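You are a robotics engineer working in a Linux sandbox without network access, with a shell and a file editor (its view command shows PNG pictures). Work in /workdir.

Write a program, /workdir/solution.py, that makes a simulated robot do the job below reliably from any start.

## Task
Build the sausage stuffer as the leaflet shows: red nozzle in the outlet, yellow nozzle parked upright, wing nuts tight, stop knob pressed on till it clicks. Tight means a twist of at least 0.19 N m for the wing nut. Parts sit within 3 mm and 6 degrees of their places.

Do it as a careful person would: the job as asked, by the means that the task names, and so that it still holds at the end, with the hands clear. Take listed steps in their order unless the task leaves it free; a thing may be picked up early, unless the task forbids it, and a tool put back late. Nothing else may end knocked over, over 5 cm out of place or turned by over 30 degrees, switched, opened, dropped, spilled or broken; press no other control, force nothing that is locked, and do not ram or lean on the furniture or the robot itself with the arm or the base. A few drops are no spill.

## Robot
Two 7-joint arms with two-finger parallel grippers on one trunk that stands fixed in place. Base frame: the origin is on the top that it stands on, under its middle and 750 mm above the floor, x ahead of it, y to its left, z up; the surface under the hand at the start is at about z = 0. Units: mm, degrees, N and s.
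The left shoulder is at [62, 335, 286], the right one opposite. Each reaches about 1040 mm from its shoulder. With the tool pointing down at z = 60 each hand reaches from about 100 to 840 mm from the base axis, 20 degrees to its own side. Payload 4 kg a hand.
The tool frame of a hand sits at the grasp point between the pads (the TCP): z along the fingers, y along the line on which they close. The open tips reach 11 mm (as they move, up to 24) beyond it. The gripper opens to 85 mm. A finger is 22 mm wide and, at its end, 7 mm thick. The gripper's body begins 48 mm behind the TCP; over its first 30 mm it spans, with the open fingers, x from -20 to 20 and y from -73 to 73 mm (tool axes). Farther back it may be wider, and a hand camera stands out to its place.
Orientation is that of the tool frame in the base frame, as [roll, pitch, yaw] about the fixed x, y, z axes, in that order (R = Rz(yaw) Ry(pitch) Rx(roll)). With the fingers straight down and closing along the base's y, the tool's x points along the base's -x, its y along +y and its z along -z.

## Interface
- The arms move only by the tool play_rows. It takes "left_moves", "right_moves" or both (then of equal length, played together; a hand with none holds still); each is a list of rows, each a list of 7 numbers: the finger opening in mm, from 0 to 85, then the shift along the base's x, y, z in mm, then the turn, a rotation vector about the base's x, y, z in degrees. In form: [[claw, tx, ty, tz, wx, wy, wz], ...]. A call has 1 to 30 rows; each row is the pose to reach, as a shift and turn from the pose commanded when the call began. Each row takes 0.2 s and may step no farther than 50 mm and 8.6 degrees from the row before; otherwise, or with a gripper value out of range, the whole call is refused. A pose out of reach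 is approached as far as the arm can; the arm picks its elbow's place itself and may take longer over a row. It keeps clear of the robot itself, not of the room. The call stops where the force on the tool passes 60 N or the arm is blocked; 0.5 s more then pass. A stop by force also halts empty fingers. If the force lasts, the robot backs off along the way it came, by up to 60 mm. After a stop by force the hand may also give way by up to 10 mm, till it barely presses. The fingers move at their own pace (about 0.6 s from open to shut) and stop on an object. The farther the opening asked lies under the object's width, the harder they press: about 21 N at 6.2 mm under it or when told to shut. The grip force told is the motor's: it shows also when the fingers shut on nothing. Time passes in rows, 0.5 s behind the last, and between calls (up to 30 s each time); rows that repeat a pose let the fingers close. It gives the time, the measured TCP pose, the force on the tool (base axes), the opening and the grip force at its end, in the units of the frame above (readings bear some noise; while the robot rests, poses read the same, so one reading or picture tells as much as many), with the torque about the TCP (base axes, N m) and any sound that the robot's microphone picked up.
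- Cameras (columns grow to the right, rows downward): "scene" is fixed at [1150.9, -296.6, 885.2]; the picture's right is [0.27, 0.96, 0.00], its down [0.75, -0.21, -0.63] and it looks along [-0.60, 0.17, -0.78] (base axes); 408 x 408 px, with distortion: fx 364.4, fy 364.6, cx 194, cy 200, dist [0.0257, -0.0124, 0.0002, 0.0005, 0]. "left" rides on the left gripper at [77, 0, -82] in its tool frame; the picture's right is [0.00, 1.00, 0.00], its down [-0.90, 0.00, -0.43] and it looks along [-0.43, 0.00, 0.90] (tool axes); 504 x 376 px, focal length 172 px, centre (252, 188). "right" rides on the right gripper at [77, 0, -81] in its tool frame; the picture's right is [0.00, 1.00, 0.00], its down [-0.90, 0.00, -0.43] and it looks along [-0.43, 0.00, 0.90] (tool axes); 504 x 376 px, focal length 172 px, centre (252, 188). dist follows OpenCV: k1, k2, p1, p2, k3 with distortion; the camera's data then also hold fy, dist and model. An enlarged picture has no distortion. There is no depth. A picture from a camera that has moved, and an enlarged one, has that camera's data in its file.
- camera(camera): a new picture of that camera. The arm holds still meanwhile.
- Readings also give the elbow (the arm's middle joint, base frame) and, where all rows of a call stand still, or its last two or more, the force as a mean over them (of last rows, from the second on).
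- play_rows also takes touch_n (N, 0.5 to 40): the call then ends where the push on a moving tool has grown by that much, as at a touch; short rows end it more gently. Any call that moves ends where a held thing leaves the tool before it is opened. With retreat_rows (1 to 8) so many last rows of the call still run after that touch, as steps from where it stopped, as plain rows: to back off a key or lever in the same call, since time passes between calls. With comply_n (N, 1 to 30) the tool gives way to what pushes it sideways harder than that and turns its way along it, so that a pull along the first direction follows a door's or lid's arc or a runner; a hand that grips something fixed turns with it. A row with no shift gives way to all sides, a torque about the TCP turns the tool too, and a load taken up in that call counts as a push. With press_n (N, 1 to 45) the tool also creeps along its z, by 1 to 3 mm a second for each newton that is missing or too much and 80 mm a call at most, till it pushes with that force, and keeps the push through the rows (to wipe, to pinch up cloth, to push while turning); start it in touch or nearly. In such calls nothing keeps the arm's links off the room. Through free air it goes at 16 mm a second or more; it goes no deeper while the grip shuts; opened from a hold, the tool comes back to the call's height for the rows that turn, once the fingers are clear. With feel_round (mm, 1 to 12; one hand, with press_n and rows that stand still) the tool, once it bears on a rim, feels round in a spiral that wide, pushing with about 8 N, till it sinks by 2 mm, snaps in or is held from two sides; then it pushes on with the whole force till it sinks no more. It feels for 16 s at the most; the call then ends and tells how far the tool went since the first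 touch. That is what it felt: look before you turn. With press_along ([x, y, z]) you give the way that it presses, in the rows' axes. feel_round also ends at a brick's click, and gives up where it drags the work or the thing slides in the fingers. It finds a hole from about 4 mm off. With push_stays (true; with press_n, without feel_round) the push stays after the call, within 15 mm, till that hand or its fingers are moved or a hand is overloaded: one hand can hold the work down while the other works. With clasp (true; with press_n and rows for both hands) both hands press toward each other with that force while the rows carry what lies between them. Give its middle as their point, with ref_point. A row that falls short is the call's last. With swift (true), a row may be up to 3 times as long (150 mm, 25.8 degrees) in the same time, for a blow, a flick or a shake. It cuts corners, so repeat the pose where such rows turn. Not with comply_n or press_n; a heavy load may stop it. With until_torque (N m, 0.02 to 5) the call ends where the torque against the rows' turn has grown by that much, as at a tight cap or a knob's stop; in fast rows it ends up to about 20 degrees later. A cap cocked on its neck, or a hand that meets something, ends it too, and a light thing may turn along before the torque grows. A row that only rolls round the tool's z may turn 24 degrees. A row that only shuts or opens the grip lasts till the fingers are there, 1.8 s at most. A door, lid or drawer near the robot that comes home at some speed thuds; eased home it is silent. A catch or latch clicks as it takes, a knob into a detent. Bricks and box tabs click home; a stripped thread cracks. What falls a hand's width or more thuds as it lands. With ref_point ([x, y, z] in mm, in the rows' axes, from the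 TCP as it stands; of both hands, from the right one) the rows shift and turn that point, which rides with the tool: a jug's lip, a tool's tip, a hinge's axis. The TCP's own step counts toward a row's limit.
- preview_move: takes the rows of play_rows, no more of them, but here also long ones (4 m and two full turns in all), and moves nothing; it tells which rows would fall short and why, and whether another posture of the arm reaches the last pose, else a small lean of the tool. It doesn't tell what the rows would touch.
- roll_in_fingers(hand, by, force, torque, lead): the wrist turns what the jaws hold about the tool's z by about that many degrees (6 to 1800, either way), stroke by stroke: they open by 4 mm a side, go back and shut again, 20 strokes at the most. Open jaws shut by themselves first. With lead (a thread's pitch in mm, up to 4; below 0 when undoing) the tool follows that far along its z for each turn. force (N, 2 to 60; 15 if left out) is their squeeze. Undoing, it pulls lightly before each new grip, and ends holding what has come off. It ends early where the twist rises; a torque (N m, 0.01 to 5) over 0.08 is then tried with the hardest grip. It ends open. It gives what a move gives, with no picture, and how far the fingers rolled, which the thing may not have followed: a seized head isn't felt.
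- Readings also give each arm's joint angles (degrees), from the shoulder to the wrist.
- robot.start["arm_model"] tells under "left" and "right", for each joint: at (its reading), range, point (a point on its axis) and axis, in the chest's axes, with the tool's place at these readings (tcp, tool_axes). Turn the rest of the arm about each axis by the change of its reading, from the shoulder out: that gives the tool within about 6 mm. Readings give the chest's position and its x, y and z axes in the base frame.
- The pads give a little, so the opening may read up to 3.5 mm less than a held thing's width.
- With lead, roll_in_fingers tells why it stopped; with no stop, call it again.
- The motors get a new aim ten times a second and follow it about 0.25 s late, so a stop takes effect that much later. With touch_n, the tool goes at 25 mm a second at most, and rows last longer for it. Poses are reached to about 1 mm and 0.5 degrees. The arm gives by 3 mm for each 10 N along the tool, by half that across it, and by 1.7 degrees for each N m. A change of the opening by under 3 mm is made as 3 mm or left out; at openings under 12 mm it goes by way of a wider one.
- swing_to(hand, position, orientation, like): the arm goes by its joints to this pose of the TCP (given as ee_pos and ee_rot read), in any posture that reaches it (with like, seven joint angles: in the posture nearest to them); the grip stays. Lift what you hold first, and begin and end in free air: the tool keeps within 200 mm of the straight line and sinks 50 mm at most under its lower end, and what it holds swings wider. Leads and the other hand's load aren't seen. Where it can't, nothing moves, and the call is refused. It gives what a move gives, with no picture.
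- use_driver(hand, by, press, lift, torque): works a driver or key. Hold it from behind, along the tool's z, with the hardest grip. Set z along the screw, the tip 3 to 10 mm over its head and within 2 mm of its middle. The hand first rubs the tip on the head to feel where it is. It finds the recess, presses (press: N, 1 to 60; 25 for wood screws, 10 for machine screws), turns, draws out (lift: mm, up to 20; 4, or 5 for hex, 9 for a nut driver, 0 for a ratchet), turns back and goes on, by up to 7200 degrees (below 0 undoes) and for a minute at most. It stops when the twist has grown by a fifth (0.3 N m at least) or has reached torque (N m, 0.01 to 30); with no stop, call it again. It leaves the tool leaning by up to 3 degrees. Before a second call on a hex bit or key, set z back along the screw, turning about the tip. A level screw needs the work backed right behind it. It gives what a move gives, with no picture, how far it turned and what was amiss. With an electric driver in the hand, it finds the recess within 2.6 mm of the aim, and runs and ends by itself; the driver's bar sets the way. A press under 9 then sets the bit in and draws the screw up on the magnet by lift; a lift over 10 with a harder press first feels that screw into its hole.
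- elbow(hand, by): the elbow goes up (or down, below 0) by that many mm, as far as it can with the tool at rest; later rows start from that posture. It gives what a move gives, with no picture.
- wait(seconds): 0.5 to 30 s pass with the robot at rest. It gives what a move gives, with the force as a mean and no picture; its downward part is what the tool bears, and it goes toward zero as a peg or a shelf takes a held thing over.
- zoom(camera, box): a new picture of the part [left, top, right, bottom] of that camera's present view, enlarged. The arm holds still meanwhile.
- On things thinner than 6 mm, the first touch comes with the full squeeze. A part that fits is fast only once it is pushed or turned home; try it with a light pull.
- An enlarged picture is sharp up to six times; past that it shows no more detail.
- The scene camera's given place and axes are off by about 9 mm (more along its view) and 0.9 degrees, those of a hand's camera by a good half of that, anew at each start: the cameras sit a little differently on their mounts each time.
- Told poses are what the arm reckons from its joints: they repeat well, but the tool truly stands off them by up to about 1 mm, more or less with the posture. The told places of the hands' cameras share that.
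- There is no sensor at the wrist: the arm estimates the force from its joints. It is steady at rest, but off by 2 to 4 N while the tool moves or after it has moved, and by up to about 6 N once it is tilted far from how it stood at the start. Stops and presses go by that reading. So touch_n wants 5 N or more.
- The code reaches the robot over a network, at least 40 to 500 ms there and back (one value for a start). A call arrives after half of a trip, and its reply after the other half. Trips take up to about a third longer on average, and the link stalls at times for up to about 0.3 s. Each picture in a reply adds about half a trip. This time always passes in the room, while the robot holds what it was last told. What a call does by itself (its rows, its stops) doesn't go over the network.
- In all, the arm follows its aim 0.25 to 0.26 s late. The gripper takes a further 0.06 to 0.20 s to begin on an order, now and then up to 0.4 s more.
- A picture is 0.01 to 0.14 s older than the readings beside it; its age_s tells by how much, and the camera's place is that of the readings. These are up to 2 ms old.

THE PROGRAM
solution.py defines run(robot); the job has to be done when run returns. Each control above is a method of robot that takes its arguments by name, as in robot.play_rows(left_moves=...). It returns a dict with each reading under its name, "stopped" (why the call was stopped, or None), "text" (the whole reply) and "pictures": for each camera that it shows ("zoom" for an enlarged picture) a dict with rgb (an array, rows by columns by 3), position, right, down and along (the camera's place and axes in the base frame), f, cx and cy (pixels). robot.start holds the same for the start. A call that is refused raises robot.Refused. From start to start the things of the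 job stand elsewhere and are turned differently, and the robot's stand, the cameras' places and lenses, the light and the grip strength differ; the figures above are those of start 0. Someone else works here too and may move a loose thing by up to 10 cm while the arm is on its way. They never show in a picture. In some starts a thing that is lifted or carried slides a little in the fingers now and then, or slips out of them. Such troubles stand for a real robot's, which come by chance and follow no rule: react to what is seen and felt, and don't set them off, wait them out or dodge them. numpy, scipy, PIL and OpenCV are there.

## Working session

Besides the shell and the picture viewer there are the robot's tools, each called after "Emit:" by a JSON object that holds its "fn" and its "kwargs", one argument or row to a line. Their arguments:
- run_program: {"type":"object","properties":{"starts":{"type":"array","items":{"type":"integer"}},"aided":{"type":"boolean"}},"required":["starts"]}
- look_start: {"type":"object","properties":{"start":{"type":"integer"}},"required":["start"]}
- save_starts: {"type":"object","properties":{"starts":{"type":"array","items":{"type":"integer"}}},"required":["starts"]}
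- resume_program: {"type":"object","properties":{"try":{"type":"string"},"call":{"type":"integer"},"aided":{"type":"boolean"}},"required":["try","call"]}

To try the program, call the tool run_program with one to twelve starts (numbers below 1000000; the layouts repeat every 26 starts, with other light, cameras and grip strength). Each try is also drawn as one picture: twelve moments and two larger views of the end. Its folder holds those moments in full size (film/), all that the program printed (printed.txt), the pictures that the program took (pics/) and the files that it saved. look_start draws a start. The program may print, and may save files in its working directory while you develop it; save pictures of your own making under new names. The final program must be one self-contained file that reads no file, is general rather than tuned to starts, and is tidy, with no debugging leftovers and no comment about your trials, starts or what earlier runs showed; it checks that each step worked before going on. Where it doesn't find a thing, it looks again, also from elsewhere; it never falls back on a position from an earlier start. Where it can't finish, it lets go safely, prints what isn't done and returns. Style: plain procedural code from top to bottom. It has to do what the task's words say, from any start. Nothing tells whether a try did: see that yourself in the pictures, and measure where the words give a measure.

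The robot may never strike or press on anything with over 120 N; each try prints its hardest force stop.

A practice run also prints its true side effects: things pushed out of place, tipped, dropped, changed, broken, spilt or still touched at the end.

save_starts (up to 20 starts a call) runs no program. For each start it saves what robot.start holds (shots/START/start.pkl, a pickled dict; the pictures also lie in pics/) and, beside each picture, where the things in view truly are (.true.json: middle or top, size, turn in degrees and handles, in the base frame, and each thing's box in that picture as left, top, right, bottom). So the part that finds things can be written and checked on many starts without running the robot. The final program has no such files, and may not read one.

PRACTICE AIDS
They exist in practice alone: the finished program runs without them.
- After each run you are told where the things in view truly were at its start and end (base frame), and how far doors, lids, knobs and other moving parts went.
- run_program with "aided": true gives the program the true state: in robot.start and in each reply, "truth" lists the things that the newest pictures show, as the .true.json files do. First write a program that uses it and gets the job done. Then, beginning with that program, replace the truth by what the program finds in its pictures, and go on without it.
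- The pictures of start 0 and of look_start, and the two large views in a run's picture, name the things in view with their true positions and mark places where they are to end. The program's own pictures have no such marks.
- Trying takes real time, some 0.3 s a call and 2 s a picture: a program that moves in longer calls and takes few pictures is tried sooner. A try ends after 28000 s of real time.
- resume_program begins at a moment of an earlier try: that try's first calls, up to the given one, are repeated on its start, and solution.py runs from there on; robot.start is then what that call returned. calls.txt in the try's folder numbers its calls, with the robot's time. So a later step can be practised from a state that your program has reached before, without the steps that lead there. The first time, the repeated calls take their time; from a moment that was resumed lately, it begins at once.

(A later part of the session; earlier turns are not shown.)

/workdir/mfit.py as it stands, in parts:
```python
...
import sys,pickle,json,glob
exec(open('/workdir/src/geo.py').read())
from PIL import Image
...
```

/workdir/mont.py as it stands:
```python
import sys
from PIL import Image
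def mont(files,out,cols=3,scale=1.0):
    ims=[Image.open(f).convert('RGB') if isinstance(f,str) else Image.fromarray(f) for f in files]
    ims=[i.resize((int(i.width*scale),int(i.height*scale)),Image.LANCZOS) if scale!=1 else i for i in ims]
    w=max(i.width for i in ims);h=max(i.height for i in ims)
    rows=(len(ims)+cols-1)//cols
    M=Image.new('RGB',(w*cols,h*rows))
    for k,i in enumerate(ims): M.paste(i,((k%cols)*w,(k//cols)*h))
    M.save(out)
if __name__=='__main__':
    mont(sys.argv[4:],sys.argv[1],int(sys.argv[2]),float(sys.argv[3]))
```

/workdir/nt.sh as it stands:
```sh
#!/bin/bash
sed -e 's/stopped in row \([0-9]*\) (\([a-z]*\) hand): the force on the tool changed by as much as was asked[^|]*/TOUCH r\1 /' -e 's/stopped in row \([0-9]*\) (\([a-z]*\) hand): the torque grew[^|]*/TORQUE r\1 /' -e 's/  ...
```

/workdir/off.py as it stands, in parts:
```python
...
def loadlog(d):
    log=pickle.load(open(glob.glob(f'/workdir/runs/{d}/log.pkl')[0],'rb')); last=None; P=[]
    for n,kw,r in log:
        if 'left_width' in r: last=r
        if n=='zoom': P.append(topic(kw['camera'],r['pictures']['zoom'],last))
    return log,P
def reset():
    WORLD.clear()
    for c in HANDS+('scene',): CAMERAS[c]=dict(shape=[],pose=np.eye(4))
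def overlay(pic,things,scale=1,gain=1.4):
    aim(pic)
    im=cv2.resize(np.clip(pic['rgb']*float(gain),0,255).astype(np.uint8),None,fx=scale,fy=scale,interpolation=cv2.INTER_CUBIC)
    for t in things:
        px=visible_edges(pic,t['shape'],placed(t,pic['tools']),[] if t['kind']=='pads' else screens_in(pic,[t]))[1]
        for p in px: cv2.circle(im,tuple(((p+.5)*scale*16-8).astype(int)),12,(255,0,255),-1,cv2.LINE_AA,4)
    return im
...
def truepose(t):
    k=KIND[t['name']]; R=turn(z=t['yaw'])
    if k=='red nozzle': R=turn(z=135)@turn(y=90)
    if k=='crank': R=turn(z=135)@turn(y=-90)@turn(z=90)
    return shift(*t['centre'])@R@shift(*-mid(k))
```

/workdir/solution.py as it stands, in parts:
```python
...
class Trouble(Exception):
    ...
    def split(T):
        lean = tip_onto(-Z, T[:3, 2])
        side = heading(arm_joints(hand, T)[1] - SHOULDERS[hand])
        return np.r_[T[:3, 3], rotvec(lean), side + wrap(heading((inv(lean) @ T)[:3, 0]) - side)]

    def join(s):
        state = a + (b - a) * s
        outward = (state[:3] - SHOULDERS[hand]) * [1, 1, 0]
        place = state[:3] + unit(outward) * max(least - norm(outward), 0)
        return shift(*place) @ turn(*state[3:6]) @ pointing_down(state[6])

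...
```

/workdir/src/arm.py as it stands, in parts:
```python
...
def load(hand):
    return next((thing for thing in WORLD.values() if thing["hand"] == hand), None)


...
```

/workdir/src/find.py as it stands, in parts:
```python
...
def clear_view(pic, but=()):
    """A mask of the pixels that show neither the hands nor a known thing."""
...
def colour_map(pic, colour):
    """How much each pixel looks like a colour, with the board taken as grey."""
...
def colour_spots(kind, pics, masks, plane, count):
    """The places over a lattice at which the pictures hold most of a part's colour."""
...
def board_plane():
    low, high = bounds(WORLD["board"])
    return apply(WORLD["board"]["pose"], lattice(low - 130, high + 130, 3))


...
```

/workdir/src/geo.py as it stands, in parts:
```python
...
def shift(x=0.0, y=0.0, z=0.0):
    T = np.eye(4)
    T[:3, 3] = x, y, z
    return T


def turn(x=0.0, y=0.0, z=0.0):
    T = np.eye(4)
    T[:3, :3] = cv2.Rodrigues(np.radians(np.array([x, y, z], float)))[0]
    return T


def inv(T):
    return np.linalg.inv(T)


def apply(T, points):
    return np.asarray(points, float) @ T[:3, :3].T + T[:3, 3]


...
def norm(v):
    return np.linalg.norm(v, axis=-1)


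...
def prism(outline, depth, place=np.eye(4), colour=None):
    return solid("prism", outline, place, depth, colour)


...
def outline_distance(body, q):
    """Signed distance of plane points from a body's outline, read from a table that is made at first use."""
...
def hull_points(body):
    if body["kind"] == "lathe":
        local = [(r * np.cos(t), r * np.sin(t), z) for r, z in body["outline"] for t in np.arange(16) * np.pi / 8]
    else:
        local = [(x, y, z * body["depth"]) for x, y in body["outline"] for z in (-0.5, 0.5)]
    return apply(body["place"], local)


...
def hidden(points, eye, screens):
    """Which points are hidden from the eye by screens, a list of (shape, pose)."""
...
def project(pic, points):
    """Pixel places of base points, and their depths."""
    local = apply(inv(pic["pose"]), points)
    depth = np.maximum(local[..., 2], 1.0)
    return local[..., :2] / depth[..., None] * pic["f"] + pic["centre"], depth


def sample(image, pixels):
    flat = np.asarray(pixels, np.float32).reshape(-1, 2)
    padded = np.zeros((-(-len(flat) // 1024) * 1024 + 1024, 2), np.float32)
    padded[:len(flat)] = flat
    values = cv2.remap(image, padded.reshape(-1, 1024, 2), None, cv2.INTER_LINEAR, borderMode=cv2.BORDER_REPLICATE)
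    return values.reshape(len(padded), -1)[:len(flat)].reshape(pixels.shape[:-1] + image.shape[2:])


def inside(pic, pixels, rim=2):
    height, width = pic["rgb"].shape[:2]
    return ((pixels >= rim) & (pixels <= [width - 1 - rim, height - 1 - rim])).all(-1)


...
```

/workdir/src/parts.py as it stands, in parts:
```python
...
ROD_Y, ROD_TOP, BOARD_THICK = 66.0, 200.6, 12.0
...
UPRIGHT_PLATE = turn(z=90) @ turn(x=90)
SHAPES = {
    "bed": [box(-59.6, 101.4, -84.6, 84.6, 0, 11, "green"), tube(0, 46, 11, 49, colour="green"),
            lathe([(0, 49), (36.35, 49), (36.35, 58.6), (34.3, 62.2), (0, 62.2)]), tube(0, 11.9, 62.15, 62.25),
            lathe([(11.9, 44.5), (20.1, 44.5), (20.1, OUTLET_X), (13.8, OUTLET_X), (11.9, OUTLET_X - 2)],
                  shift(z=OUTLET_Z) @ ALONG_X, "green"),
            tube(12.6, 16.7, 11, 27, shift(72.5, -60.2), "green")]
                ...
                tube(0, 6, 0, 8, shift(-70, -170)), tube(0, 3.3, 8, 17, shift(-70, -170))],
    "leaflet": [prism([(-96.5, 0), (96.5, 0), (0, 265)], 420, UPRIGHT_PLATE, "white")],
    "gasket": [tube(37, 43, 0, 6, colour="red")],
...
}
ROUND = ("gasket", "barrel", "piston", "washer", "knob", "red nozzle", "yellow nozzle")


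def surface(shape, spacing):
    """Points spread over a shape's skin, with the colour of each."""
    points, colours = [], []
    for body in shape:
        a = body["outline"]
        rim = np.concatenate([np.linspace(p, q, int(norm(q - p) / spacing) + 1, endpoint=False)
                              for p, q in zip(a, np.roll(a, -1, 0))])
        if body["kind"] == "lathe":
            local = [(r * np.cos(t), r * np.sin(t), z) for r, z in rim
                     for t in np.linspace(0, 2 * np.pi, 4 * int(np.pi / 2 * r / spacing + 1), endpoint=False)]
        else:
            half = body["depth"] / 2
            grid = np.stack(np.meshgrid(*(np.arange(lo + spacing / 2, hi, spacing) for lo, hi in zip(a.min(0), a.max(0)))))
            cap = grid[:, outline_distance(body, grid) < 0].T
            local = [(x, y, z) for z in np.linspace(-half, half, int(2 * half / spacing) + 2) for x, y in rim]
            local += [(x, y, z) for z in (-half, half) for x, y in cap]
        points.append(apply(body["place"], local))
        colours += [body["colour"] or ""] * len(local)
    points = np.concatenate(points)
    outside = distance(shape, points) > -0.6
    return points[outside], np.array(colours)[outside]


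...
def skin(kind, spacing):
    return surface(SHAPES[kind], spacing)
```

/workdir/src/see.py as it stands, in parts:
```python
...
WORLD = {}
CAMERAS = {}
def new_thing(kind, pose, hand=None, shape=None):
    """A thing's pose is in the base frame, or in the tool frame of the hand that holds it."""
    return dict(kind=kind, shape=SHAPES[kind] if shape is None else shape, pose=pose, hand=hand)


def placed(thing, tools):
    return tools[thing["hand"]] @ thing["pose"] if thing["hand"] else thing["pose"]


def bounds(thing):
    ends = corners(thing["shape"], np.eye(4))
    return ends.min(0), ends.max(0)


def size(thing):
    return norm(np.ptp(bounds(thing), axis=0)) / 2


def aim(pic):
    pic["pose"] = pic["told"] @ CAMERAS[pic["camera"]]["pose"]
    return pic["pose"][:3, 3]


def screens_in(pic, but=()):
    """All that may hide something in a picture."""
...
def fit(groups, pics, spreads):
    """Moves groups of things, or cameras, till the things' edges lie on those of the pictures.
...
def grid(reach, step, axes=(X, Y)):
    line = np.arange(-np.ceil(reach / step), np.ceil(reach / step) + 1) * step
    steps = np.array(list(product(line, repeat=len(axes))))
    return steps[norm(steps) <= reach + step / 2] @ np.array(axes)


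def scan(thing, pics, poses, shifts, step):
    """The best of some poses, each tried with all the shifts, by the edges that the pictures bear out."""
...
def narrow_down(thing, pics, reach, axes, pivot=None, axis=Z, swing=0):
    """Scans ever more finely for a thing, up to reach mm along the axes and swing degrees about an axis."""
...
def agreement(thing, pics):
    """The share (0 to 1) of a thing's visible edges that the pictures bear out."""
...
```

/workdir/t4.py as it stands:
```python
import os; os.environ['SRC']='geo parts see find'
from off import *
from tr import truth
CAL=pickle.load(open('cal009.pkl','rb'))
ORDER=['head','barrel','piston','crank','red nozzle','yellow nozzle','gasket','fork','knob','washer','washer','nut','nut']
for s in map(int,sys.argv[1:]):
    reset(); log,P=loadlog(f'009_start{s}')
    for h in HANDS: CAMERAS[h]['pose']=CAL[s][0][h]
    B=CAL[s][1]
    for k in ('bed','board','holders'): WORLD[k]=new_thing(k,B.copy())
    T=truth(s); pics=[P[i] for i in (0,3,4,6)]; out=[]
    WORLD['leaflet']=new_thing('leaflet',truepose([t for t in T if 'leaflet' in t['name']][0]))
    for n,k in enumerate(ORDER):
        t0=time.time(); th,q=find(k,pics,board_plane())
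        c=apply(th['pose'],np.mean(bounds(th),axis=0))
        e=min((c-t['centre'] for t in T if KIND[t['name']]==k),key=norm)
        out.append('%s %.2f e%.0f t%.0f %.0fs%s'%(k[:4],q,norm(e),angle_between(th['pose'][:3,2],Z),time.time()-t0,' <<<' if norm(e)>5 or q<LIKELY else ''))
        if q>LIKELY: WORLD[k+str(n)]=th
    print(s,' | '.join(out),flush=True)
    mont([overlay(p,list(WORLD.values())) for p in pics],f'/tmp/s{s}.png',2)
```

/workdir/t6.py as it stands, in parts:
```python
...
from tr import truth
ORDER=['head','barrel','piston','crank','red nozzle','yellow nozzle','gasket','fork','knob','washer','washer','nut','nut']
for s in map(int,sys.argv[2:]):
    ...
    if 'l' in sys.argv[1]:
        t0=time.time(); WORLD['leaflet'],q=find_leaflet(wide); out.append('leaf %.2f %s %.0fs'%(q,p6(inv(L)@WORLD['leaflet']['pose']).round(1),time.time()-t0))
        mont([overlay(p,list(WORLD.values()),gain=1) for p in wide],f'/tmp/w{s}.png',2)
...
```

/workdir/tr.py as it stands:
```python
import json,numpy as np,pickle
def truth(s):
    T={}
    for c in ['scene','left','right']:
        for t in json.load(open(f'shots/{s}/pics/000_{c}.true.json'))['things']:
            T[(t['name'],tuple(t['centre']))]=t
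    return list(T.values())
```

View /tmp/w31.png

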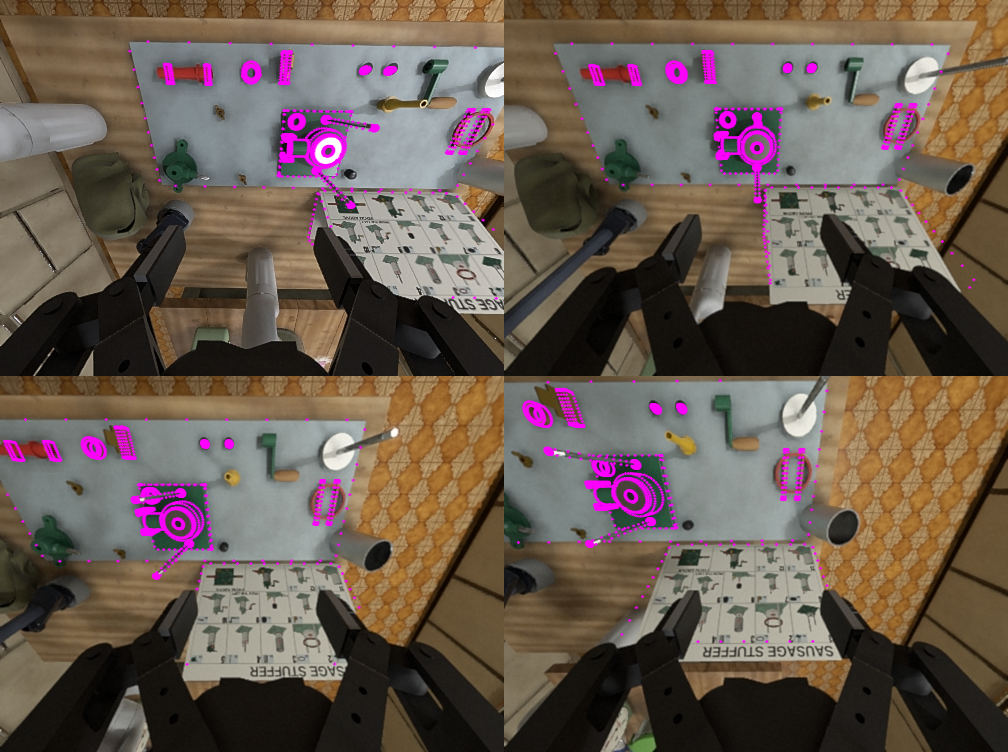

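View /tmp/s31.png

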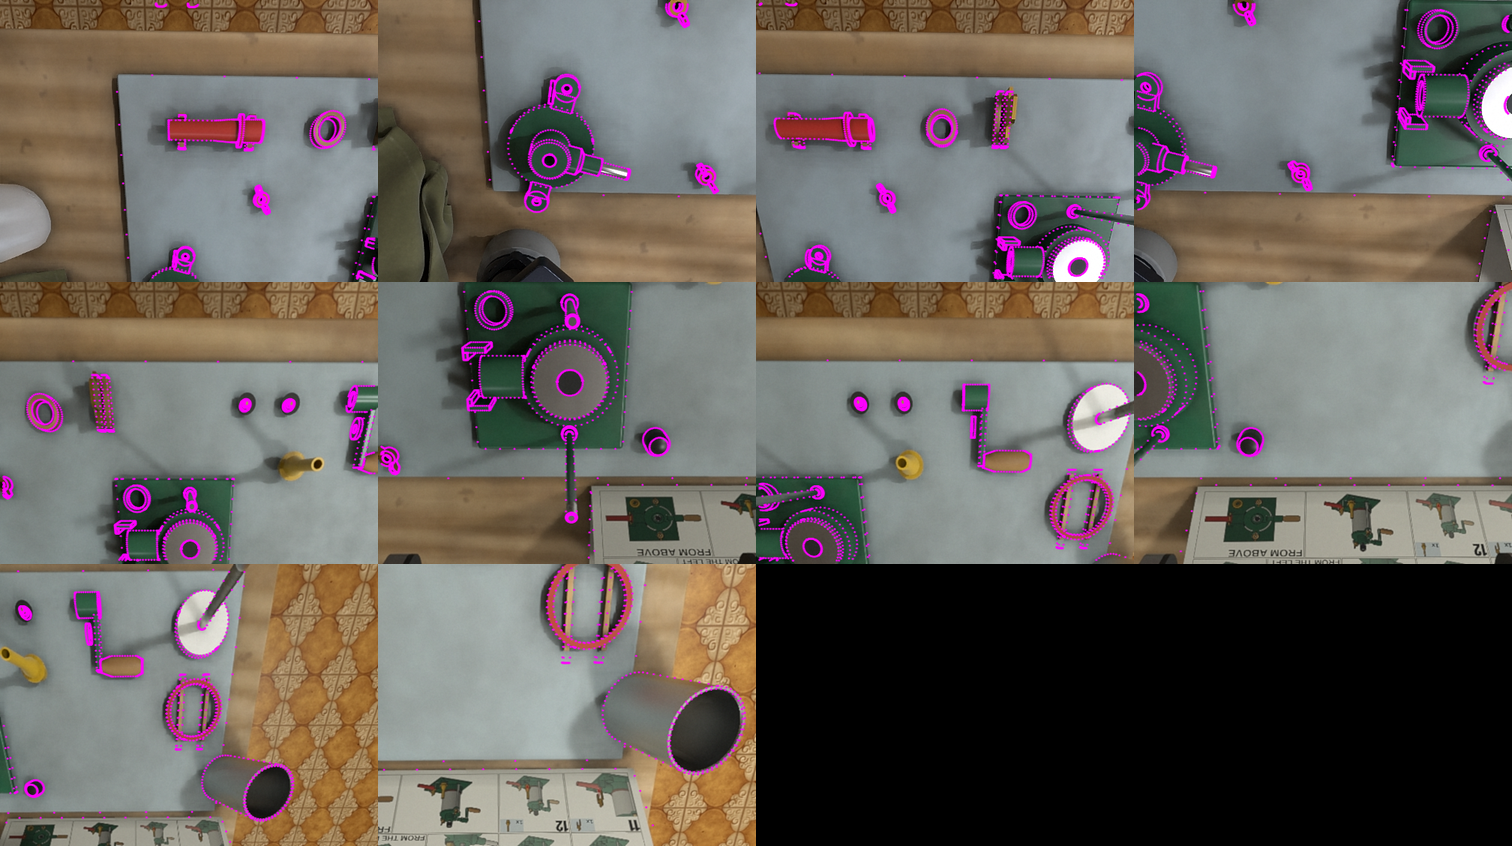

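```bash
cd /workdir && cat > t7.py <<'E'
import os; os.environ['SRC']='geo parts see find'
from off import *
from tr import truth
ims=[]
for s in (31,26):
    reset(); log,P=loadlog(f'018_start{s}')
    w,cams,st,_=pickle.load(open(f'runs/018_start{s}/cp_cal.pkl','rb')); CAMERAS.update(cams)
    B=w['bed']['pose']
    for k in ('bed','board','holders'): WORLD[k]=new_thing(k,B.copy())
    for i in (15,18):
        p=P[i]; ims+=[p['rgb'],(np.dstack([colour_map(p,c) for c in ('brass','yellow','black')])*255).astype(np.uint8)]
    pics=[P[i] for i in (6,7,8,9,15,16,18,19,21,22)]
    masks=[clear_view(p,[WORLD['board'],WORLD['holders']]) for p in pics]
    for k in ('yellow nozzle','fork','washer'): print(s,k,[tuple(apply(inv(B),x)[:2].round().astype(int).tolist()) for x in colour_spots(k,pics,masks,board_plane(),7)])
mont(ims,'/tmp/a.png',4,.75)
E
python3 t7.py
```

```text
31 yellow nozzle [(-560, 168), (-560, 216), (-560, -186), (-560, 15), (-518, 192), (-518, 144), (-128, -102)]
31 fork [(-560, 192), (-260, -270), (-560, -198), (-59, -252), (-560, 153), (451, -267), (364, -270)]
31 washer [(-92, 78), (112, 6), (112, -18), (439, 81), (130, -177), (394, 228), (433, 66)]
26 yellow nozzle [(-560, 138), (-560, 186), (-560, -186), (-560, 75), (-560, 27), (232, -126), (-518, 162)]
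26 fork [(-269, -270), (-560, 192), (100, -264), (-59, -258), (-92, -273), (-23, -273), (-173, -270)]
26 washer [(31, -126), (112, 6), (112, -15), (-176, 9), (-122, -171), (-188, 0), (-65, -171)]
```

View /tmp/a.png

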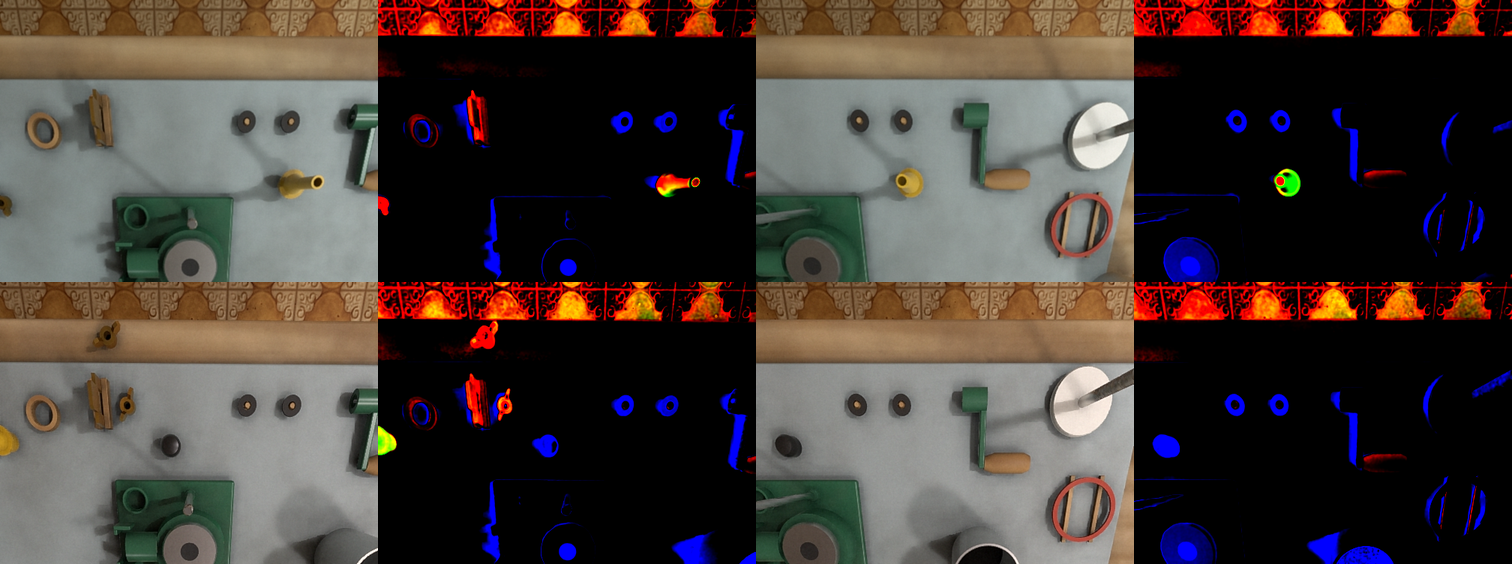

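```bash
cd /workdir && cat > t8.py <<'E'
import os; os.environ['SRC']='geo parts see find'
from off import *
from tr import truth
D=[]
for s in (26,28,31,38,51):
    reset(); log,P=loadlog(f'018_start{s}')
    w,cams,st,_=pickle.load(open(f'runs/018_start{s}/cp_cal.pkl','rb'))
    L=truepose([t for t in truth(s%26) if 'leaflet' in t['name']][0]); D.append((cams,L,[P[i] for i in (10,17,20,23,24)]))
print([t for t in truth(0) if 'leaflet' in t['name']][0]['size'],L)
res=[]
for top in range(-80,81,10):
  for wd in (400,420):
    q=0
    for cams,L,pics in D:
        CAMERAS.update(cams); th=new_thing('leaflet',L,shape=[prism([(-96.5,0),(96.5,0),(top,265)],wd,UPRIGHT_PLATE)])
        narrow_down(th,pics,4,(X,Y)); q+=agreement(th,pics)/5
    res.append((round(q,2),top,wd))
print(sorted(res)[::-1][:5])
_,top,wd=max(res); cams,L,pics=D[2]; CAMERAS.update(cams)
mont([overlay(p,[new_thing('leaflet',L,shape=[prism([(-96.5,0),(96.5,0),(top,265)],wd,UPRIGHT_PLATE)])],gain=1) for p in (pics[0],pics[2],pics[4])],'/tmp/a.png',3)
E
python3 t8.py
```

```text
[420.0, 193.0, 265.0] [[  -0.69   -0.72    0.    430.  ]
 [   0.72   -0.69    0.   -419.  ]
 [   0.      0.      1.      0.5 ]
 [   0.      0.      0.      1.  ]]
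[(np.float64(0.82), 50, 420), (np.float64(0.79), 60, 420), (np.float64(0.66), 40, 420), (np.float64(0.63), 70, 420), (np.float64(0.56), 80, 420)]
```

View /tmp/a.png

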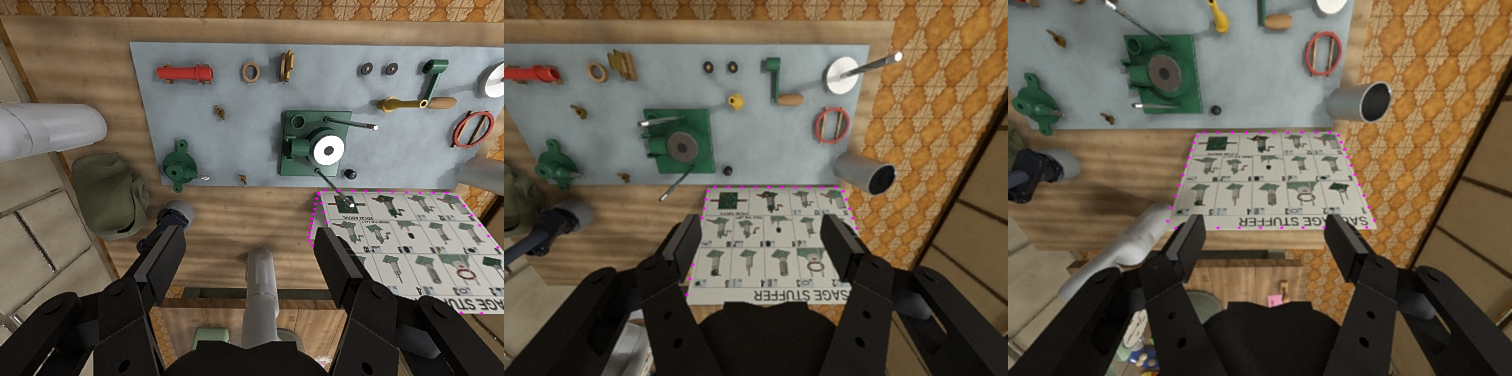

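```bash
cd /workdir && python3 - <<'E'
s=open('src/parts.py').read()
s=s.replace('prism([(-96.5, 0), (96.5, 0), (0, 265)], 420, UPRIGHT_PLATE, "white")','prism([(-96.5, 0), (96.5, 0), (54, 265)], 420, UPRIGHT_PLATE, "grey")')
open('src/parts.py','w').write(s)
E
cat > src/find.py <<'E'


# ---------------------------------------------------------------- finding things

LYING = turn(y=90)
RESTS = {  # the ways in which a thing lies at rest, the usual one first
    "bed": [np.eye(4)],
    "leaflet": [np.eye(4)],
    "gasket": [np.eye(4)],
    "barrel": [np.eye(4), LYING],
    "piston": [np.eye(4), turn(y=100.5)],
    "head": [np.eye(4), turn(x=150), turn(x=210), turn(y=-160), turn(y=145)],
    "washer": [np.eye(4)],
    "nut": [np.eye(4), turn(x=57), LYING @ turn(z=22), LYING @ turn(z=-22), turn(x=180)],
    "knob": [np.eye(4), LYING, turn(x=180)],
    "crank": [turn(x=90), turn(x=-90)],
    "red nozzle": [LYING, turn(y=94), turn(y=78), np.eye(4)],
    "fork": [np.eye(4), LYING],
    "yellow nozzle": [np.eye(4), turn(y=97), turn(y=78)],
}
HOLDER_HEIGHTS = {"gasket": 8.0, "washer": 8.0, "red nozzle": 5.0}
CLEAR_SHARE = {"head": 0.6, "fork": 0.6, "nut": 0.6, "bed": 0.7}  # of its edges, what a good picture shows; else 0.78
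SURE, LIKELY = 0.88, 0.5


def ramp(value, low, high):
    return np.clip((value - low) / (high - low), 0, 1)


def lattice(low, high, step):
    """Points in rows and columns over a rectangle at z = 0."""
    x, y = np.meshgrid(np.arange(low[0], high[0], step), np.arange(low[1], high[1], step))
    return np.dstack([x, y, 0 * x])


def cover(pic, screens, margin):
    """A mask of the pixels that lie on some shapes or within a margin of them."""
    aim(pic)
    mask = np.zeros(pic["rgb"].shape[:2], np.uint8)
    for shape, T in screens:
        for body in shape:
            pixels, depth = project(pic, apply(T, hull_points(body)))
            if depth.min() > 1:
                cv2.fillConvexPoly(mask, cv2.convexHull(np.clip(pixels, -2e4, 2e4).round().astype(np.int32)), 1)
    return (cv2.distanceTransform(1 - mask, cv2.DIST_L2, 3) <= margin).astype(np.float32)


def unexplained(pic, thing):
    """A mask of the pixels where a thing may show: those that the hands and the other known things leave free."""
    beneath = [] if thing["kind"] == "leaflet" else [WORLD.get("board"), WORLD.get("holders")]
    return 1 - cover(pic, screens_in(pic, [thing] + beneath), 1.5)


def colour_map(pic, colour):
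    """How much each pixel looks like a colour, with the board taken as grey."""
    if not pic["colours"]:
        logs = np.log(cv2.GaussianBlur(pic["rgb"].astype(np.float32), (0, 0), 0.9) + 5)
        grey = np.full(3, np.median(logs))
        if "board" in WORLD:
            board, taken = WORLD["board"], cover(pic, screens_in(pic, [WORLD["board"]]), 2)
            pixels = project(pic, apply(board["pose"], lattice(*bounds(board), 7).reshape(-1, 3)))[0]
            pixels = pixels[inside(pic, pixels) & (sample(taken, pixels) < 0.5)]
            if len(pixels) > 12:
                grey = np.median(sample(logs, pixels), axis=0)
        red, green, blue = np.moveaxis(logs - grey.astype(np.float32), -1, 0)
        a, b, light = red - green, blue - green, (red + green + blue) / 3
        plain = ramp(np.hypot(a, b), 0.3, 0.15)
        pic["colours"] = dict(
            green=ramp(a, -0.06, -0.2) * ramp(b, 0.05, -0.1), red=ramp(a + 0.7 * b, 0.25, 0.45),
            yellow=ramp(b, -0.5, -0.7) * ramp(a, 0.55, 0.4) * ramp(light, -1.0, -0.7),
            brass=ramp(b, -0.33, -0.48) * ramp(a, 0.1, 0.2) * ramp(a, 0.6, 0.48) * ramp(light, -0.1, -0.4),
            black=plain * ramp(light, -0.5, -0.85), white=plain * ramp(light, 0.1, 0.24), grey=plain * ramp(light, -0.9, -0.6))
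    return pic["colours"][colour]


@lru_cache(maxsize=None)
def paint(kind):
    """The main colour of a thing, and points of its skin that have it."""
    points, colours = skin(kind, 12 if kind == "leaflet" else 3)
    colour = colours[colours != ""][0]
    points = points[colours == colour]
    return colour, points[::len(points) // 200 + 1]


def colour_contrast(thing, pics):
    """By how much more a thing's painted skin shows its colour than the rim round it does."""
    colour, points = paint(thing["kind"])
    within, around = [], [0.0]
    for pic in pics:
        eye, T = aim(pic), placed(thing, pic["tools"])
        pixels, depth = project(pic, apply(T, points))
        seen = inside(pic, pixels)
        seen[seen] = ~hidden(apply(T, points[seen]), eye, screens_in(pic, [thing]))
        within += list(sample(colour_map(pic, colour), pixels[seen]))
        gap = max(1.5 * pic["f"] / depth.mean(), 2)
        rim = cover(pic, [(thing["shape"], T)], 5 * gap) - cover(pic, [(thing["shape"], T)], gap)
        around += list(colour_map(pic, colour)[rim * unexplained(pic, thing) > 0][::7])
    return np.sum(within) / max(len(within), 20) - np.mean(around)


def match(thing, pics):
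    """How well the pictures' edges bear a thing's pose out; 1 is as well as can be expected."""
    return agreement(thing, pics) / CLEAR_SHARE.get(thing["kind"], 0.78)


def likeness(thing, pics):
    return match(thing, pics) * (0.3 + 0.7 * ramp(colour_contrast(thing, pics), 0, 0.35))


def showing(pics, point, rim=0):
    """The pictures that show a base point, the sharpest first."""
    for pic in pics:
        aim(pic)
    seen = [pic for pic in pics if inside(pic, project(pic, point)[0], rim)]
    return sorted(seen, key=lambda pic: project(pic, point)[1] / pic["f"])


def beside_board(points):
    """How far base points lie outside the board's outline; below 0 they are over it."""
    if "board" not in WORLD:
        return -np.ones(np.shape(points)[:-1])
    local = apply(inv(WORLD["board"]["pose"]), points)
    return outline_distance(SHAPES["board"][0], np.moveaxis(local, -1, 0)[:2])


def floor_under(point):
    """The height of the board at a point, or of the table beside it."""
    board = WORLD["bed"]["pose"][2, 3] if "bed" in WORLD else BOARD_THICK
    return board - BOARD_THICK * (beside_board(point) > 0)


def resting(kind, R, point, floor):
    """The pose of a thing that lies on the floor, turned by R, with its painted middle over a point."""
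    centre = apply(R, paint(kind)[1].mean(0))
    lowest = min(apply(R, hull_points(body))[:, 2].min() for body in SHAPES[kind])
    return shift(point[0] - centre[0], point[1] - centre[1], floor - lowest) @ R


def colour_spots(thing, pics, plane, count):
    """The places over a lattice at which the pictures hold most of a thing's colour; those far off the board count less."""
    kind = thing["kind"]
    colour, points = paint(kind)
    step = norm(plane[0, 1] - plane[0, 0])
    spread = np.sqrt(np.sort(points.var(0))[1:].mean()) / step
    middles = [apply(resting(kind, R, (0, 0), 0), points.mean(0))[2] for R in RESTS[kind][:2]]
    masks, peaks = [unexplained(pic, thing) for pic in pics], 0
    for height in {round(z / 12) * 12 + lift for z in middles for lift in (-8, 4)}:
        total = weight = 0
        for pic, mask in zip(pics, masks):
            pixels = project(pic, plane + height * Z)[0]
            free = sample(mask, pixels) * inside(pic, pixels)
            total, weight = total + free * sample(colour_map(pic, colour), pixels), weight + free
        share = total / (weight + 0.5)
        peaks = np.maximum(peaks, cv2.GaussianBlur(share, (0, 0), spread) - cv2.GaussianBlur(share, (0, 0), 2.2 * spread))
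    if kind != "leaflet":
        peaks = peaks * np.interp(beside_board(plane), [25, 50, 130], [1, 0.4, 0.15])
    spots = []
    while len(spots) < count and peaks.max() > 0.012:
        spots.append(plane[np.unravel_index(np.argmax(peaks), peaks.shape)])
        peaks[norm(plane - spots[-1]) < max(2 * spread * step, 16)] = 0
    return spots


def poses_at(kind, spot, usual):
    """Sets of poses in which a thing may lie at a spot: in its usual way, or else in all the others."""
    floor = floor_under(spot)
    floors = [floor] + ([floor + HOLDER_HEIGHTS[kind]] if usual and kind in HOLDER_HEIGHTS else [])
    ways = RESTS[kind][:1] if usual else RESTS[kind][1:] + [turn(y=14) @ RESTS[kind][0], turn(x=14) @ RESTS[kind][0]]
    sets = []
    for R, height in product(ways, floors):
        upright = R[2, 2] ** 2 > 0.99
        whole = 1 if upright and kind in ROUND else 180 if upright and kind in ("nut", "fork") else 360
        sets.append([resting(kind, turn(z=yaw) @ R, spot, height) for yaw in range(0, whole, 20 if kind in SMALL else 12)])
    return sets


def try_spot(thing, pics, spot, usual):
    """The best pose of a thing near a spot, after its likeness."""
    reach = 6 + size(thing) / 4
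    views = showing(pics, spot, -30)[:3]
    best = 0.0, thing["pose"]
    tries = [scan(thing, views, poses, grid(reach, reach / 7), reach / 7) for poses in poses_at(thing["kind"], spot, usual)]
    for _, thing["pose"] in sorted(tries, key=lambda found: -found[0])[:3] if views else []:
        narrow_down(thing, views, reach / 4, (X, Y), apply(thing["pose"], np.mean(bounds(thing), axis=0)), Z, 10)
        fit([([thing], [2, 2, 0.7, 1, 1, 4] if usual else [3, 3, 3, 5, 5, 5])], views, (1.2, 0.7, 0.5, 0.3))
        best = max(best, (likeness(thing, views) * (1 if usual else 0.92), thing["pose"]), key=lambda found: found[0])
    return best


def find(kind, pics, plane, not_at=()):
    """Searches pictures for a thing that isn't among the known ones. Gives it with its likeness."""
    thing = new_thing(kind, np.eye(4))
    spots = [spot for spot in colour_spots(thing, pics, plane, 14) if all(norm((spot - other)[:2]) > 20 for other in not_at)]
    best = 0.0, thing["pose"]
    for usual, spot in [(True, spot) for spot in spots] + [(False, spot) for spot in spots[:8]]:
        if best[0] < SURE:
            best = max(best, try_spot(thing, pics, spot, usual), key=lambda found: found[0])
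    thing["pose"] = best[1]
    return thing, best[0]


def board_plane(margin=130, step=3):
    low, high = bounds(WORLD["board"])
    return apply(WORLD["board"]["pose"], lattice(low - margin, high + margin, step))


def find_board(pics):
    """The board that the bed stands on."""
    board = new_thing("board", WORLD["bed"]["pose"].copy())
    narrow_down(board, pics, 110, (X, Y), None, Z, 20)
    fit([([board], [5, 5, 0.1, 0.01, 0.01, 1])], pics, (3, 2, 1))
    return board, match(board, pics)
E
python3 - <<'E'
s=open('/workdir/src/parts.py').read()
s=s.replace('''"red nozzle", "yellow nozzle")
''','''"red nozzle", "yellow nozzle")
SMALL = ("washer", "nut", "knob")
''')
open('/workdir/src/parts.py','w').write(s)
s=open('/workdir/src/geo.py').read()
s=s.replace('''    if body["kind"] == "lathe":
        local = [(r * np.cos(t), r * np.sin(t), z) for r, z in body["outline"] for t in np.arange(16) * np.pi / 8]
    else:
        local = [(x, y, z * body["depth"]) for x, y in body["outline"] for z in (-0.5, 0.5)]
    return apply(body["place"], local)
''','''    if "hull" not in body:
        if body["kind"] == "lathe":
            local = [(r * np.cos(t), r * np.sin(t), z) for r, z in body["outline"] for t in np.arange(24) * np.pi / 12]
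        else:
            local = [(x, y, z * body["depth"]) for x, y in body["outline"] for z in (-0.5, 0.5)]
        body["hull"] = apply(body["place"], local)
    return body["hull"]
''')
open('/workdir/src/geo.py','w').write(s)
s=open('/workdir/t6.py').read()
s=s.replace("find_leaflet(wide)","find('leaflet',wide,board_plane(400,10))").replace("'fork','knob','washer','washer'","'fork','washer','washer','knob'")
open('/workdir/t6.py','w').write(s)
s=open('/workdir/t4.py').read()
s=s.replace("'fork','knob','washer','washer'","'fork','washer','washer','knob'")
open('/workdir/t4.py','w').write(s)
E
(python3 t6.py lp 26 28 31 > /tmp/o1 2>&1 &  python3 t6.py lp 38 51 > /tmp/o2 2>&1; wait); cat /tmp/o1 /tmp/o2
```

```text
26 board 1.16 [ 0.1  1.  -0.1  0.   0.  -0.1] 0s | leaf 1.04 [-1.6  1.9  0.8  0.4  0.5  0.2] 1s | head 1.00 e0 t0 3s | barr 1.03 e1 t0 1s | pist 1.13 e1 t0 0s | cran 0.91 e1 t89 5s | red  0.99 e0 t90 1s | yell 1.04 e1 t0 1s | gask 1.18 e0 t0 1s | fork 1.02 e1 t2 1s | wash 1.09 e1 t0 3s | wash 1.08 e1 t0 4s | knob 1.03 e1 t0 1s | nut 1.13 e1 t0 1s | nut 1.04 e1 t0 0s
28 board 1.17 [-0.1  1.  -0.1  0.   0.  -0.1] 0s | leaf 1.06 [-0.3  0.3  0.9  0.4 -0.2 -0.3] 1s | head 0.97 e1 t0 2s | barr 0.84 e1 t0 15s | pist 1.10 e1 t0 1s | cran 0.89 e1 t88 6s | red  0.94 e2 t90 1s | yell 1.03 e1 t0 1s | gask 1.16 e1 t1 1s | fork 0.99 e0 t2 5s | wash 1.12 e1 t0 2s | wash 1.08 e1 t0 2s | knob 0.72 e1 t95 12s | nut 1.08 e1 t0 1s | nut 0.87 e1 t87 22s
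31 board 1.04 [ 0.2  0.6 -0.1  0.   0.  -0. ] 1s | leaf 1.10 [ 0.3 -0.3  1.4  0.1 -0.5 -0.1] 1s | head 0.99 e0 t0 3s | barr 0.69 e1 t15 17s | pist 1.10 e2 t1 0s | cran 0.90 e1 t88 7s | red  0.99 e2 t91 2s | yell 0.97 e1 t0 1s | gask 1.18 e2 t0 1s | fork 1.02 e1 t2 4s | wash 1.10 e1 t0 3s | wash 1.06 e1 t0 3s | knob 1.00 e1 t1 0s | nut 1.03 e1 t0 1s | nut 1.15 e1 t0 1s
38 board 1.00 [-0.1  0.6 -0.1  0.   0.  -0.1] 0s | leaf 1.12 [-1.2 -2.1  0.4 -0.3  0.2  0.3] 1s | head 1.05 e2 t0 3s | barr 1.03 e1 t0 1s | pist 1.02 e1 t0 1s | cran 0.92 e1 t89 6s | red  0.99 e1 t91 1s | yell 1.01 e1 t0 1s | gask 1.19 e1 t0 1s | fork 0.96 e2 t1 4s | wash 1.04 e1 t0 2s | wash 1.05 e1 t0 2s | knob 1.00 e1 t0 0s | nut 1.05 e1 t0 1s | nut 0.62 e1 t57 21s
51 board 1.10 [ 0.2  0.8 -0.1  0.   0.  -0.1] 0s | leaf 1.05 [-1.8  2.8  1.   0.7  0.1  0.3] 1s | head 1.07 e1 t0 2s | barr 0.78 e2 t0 15s | pist 1.07 e2 t0 1s | cran 0.90 e2 t89 6s | red  0.98 e1 t91 1s | yell 1.16 e1 t0 1s | gask 1.19 e1 t0 1s | fork 1.04 e2 t2 5s | wash 1.09 e1 t0 2s | wash 1.05 e1 t0 2s | knob 0.93 e1 t0 1s | nut 1.00 e2 t0 1s | nut 1.01 e2 t0 1s
```

```bash
cd /workdir && grep -h "simple(" runs/010_start20/solution.py runs/011_start20/solution.py | grep -v "^def" | sort -u | cut -c1-200; ./nt.sh runs/010_start20/notes.txt | grep "align\|push\|check \|width" | cut -c1-170 | head -32; (python3 t4.py 0 2 5 12 > /tmp/o1 2>&1 &  python3 t4.py 13 16 19 22 25 > /tmp/o2 2>&1; wait); cat /tmp/o1 /tmp/o2 | python3 -c "
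import sys
for l in sys.stdin: print(l.split()[0],' | '.join(x for x in l.strip().split(' | ') if '<<<' in x))"
```

```text
        simple('washer %d'%k,shift(0,y,185),Z*22,[0,y,200],28,35,step=2)
        simple('washer %d'%k,shift(0,y,190),Z*17,[0,y,200],28,35,step=2,seat=shift(0,y,185))
    simple('barrel',shift(z=55),Z*15,[0,0,100],85,85)
    simple('gasket',shift(z=63.5),Z*8,[0,0,62],55,24,seat=shift(z=49))
    simple('head',shift(z=169),Z*84,[0,0,240],85,56)
    simple('piston',shift(z=62.2),Z*121,[0,0,215],75,35,step=4)
[23 50s] width 7.20 30.80 [-2.1 0.4 0.1]
[29 63s] align gasket inhand [-0.12 0.53 -0.59] [ 0.36 0.31 -0.01] bed [ 0.22 0.47 0.19 -0.09 0.03 -0.08] agr 0.82 0.68
[31 64s] align gasket inhand [-0.11 -0.13 0.11] [ 0.07 -0.09 -0. ] bed [ 0.08 -0.08 0.1 -0.04 0. -0.01] agr 0.84 0.70
[33 67s] push True at [-0.06 -0.45 -1.19] df [-2. 0.1 3.7] w 7.20
[36 71s] check gasket moved [ 0.96 -0.93 0.78] [-0.18 -0.09 -0.01] agr 0.92 bed [-1.34 -0.02 49.78 0.2 0.1 90.26]
[43 81s] width 79.50 30.60 [-3.5 1.8 -0.7]
[47 89s] align barrel inhand [ 1.16 0. -3.69] [ 0.26 -0.38 0. ] bed [-0.13 -0.34 0.05 0.09 -0.06 0.04] agr 0.74 0.66
[49 91s] align barrel inhand [-0.43 0.09 -0.11] [-0.03 -0.01 -0. ] bed [ 0.14 0.2 0.22 0.02 -0.03 -0.04] agr 0.72 0.64
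[51 95s] push True at [ 0.56 -0.24 1.2 ] df [1. 0.3 5.7] w 79.50
[54 99s] check barrel moved [-0.07 0.4 0.71] [-0.09 -0.07 -0. ] agr 0.78 bed [ 0.33 -0.23 55.71 0.08 0.09 59.97]
[61 110s] width 11.50 30.50 [-0.3 1.9 -0.6]
[65 119s] align piston inhand [ 1.24 -0.72 -1.83] [ 0.14 0.63 -0. ] bed [-0.41 -0.13 0.06 -0.08 0.03 -0.06] agr 0.78 0.61
[67 121s] align piston inhand [0.19 0.12 0.21] [-0.05 0.07 0. ] bed [ 0.1 -0.18 -0.09 -0.03 -0.01 0.03] agr 0.77 0.65
[70 130s] push True at [ 0.84 -0.94 1.11] df [-0.9 0.1 7.5] w 11.50
[73 134s] check piston moved [-0.47 1.48 -0.15] [-0.12 0.01 -0. ] agr 0.73 bed [ 1.38 -0.71 62.05 0.09 0.08 -0.12]
[80 145s] width 41.90 30.70 [-0.8 -1. -0.2]
[84 155s] align head inhand [ 0.25 0.27 -0.3 ] [0. 0.04 0.24] bed [ 0.24 0.29 -0.5 0.03 0.04 -0.03] agr 0.68 0.70
[86 157s] align head inhand [-0.2 -0.59 0.32] [-0.05 0.05 0.01] bed [-0.07 -0.39 -0.15 0.03 0.03 -0.02] agr 0.69 0.66
[88 165s] push True at [ 0.27 -0.14 0.43] df [-0.6 -0.6 4.2] w 41.90
[91 168s] check head moved [-0.41 -0.13 0.61] [-0.06 -0.06 0.06] agr 0.61 bed [ 0.2 0.38 169.61 -0. 0.09 0.14]
[98 181s] width 4.80 28.00 [-12.4 -6.8 7.3]
[104 193s] align washer inhand [ 0.4 -0.46 -1.71] [ 1.02 -2.24 0.04] bed [-0.18 0.38 -0.43 -0.02 -0.02 0.01] agr -0.04 0.86
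[106 195s] align washer inhand [-0.33 -0.24 0.49] [ 0.79 -1.94 0.06] bed [ 0.29 0.04 -0.07 0.01 0.01 -0.01] agr -0.02 0.00
[108 199s] push False at [ 0.46 -0.01 11.51] df [-1.6 -2.1 2.9] w 4.00
[111 203s] check washer moved [-0.74 0.78 -0.31] [-0.34 -0.16 -0. ] agr 0.33 bed [ 1.07 65.97 184.7 0.38 0.18 90.04]
[118 216s] width 22.10 30.70 [-1.7 1.8 0.5]
[122 225s] align washer inhand [-0.59 0.32 0.43] [-1.37 -0.84 -0.03] bed [ 0.27 0.27 0.45 0.15 -0.09 0.08] agr 0.67 0.62
[124 227s] align washer inhand [0.19 0.38 0.08] [-0.1 0.01 -0. ] bed [-0.33 -0.15 -0.02 -0.01 -0. -0.01] agr 0.70 0.64
[126 232s] push True at [-0.26 -0.15 0.14] df [-0.5 -1. 3.9] w 22.10
[129 235s] check washer moved [0.57 0.28 0.89] [-0.19 -0.14 -0. ] agr 0.74 bed [ -0.2 -66.6 185.89 0.21 0.15 89.79]
0 wash 1.10 e7 t0 1s <<<
2 wash 1.03 e7 t0 1s <<< | knob 0.63 e5 t0 11s <<<
5 barr 0.44 e1 t15 14s <<< | wash 1.12 e7 t0 1s <<<
12 yell 0.91 e13 t1 1s <<< | gask 1.10 e7 t1 1s <<< | nut 0.62 e10 t90 28s <<<
13 wash 1.07 e7 t0 1s <<<
16 
19 nut 0.68 e7 t90 22s <<<
22 wash 1.09 e6 t0 1s <<<
25 wash 1.03 e7 t0 1s <<<
```

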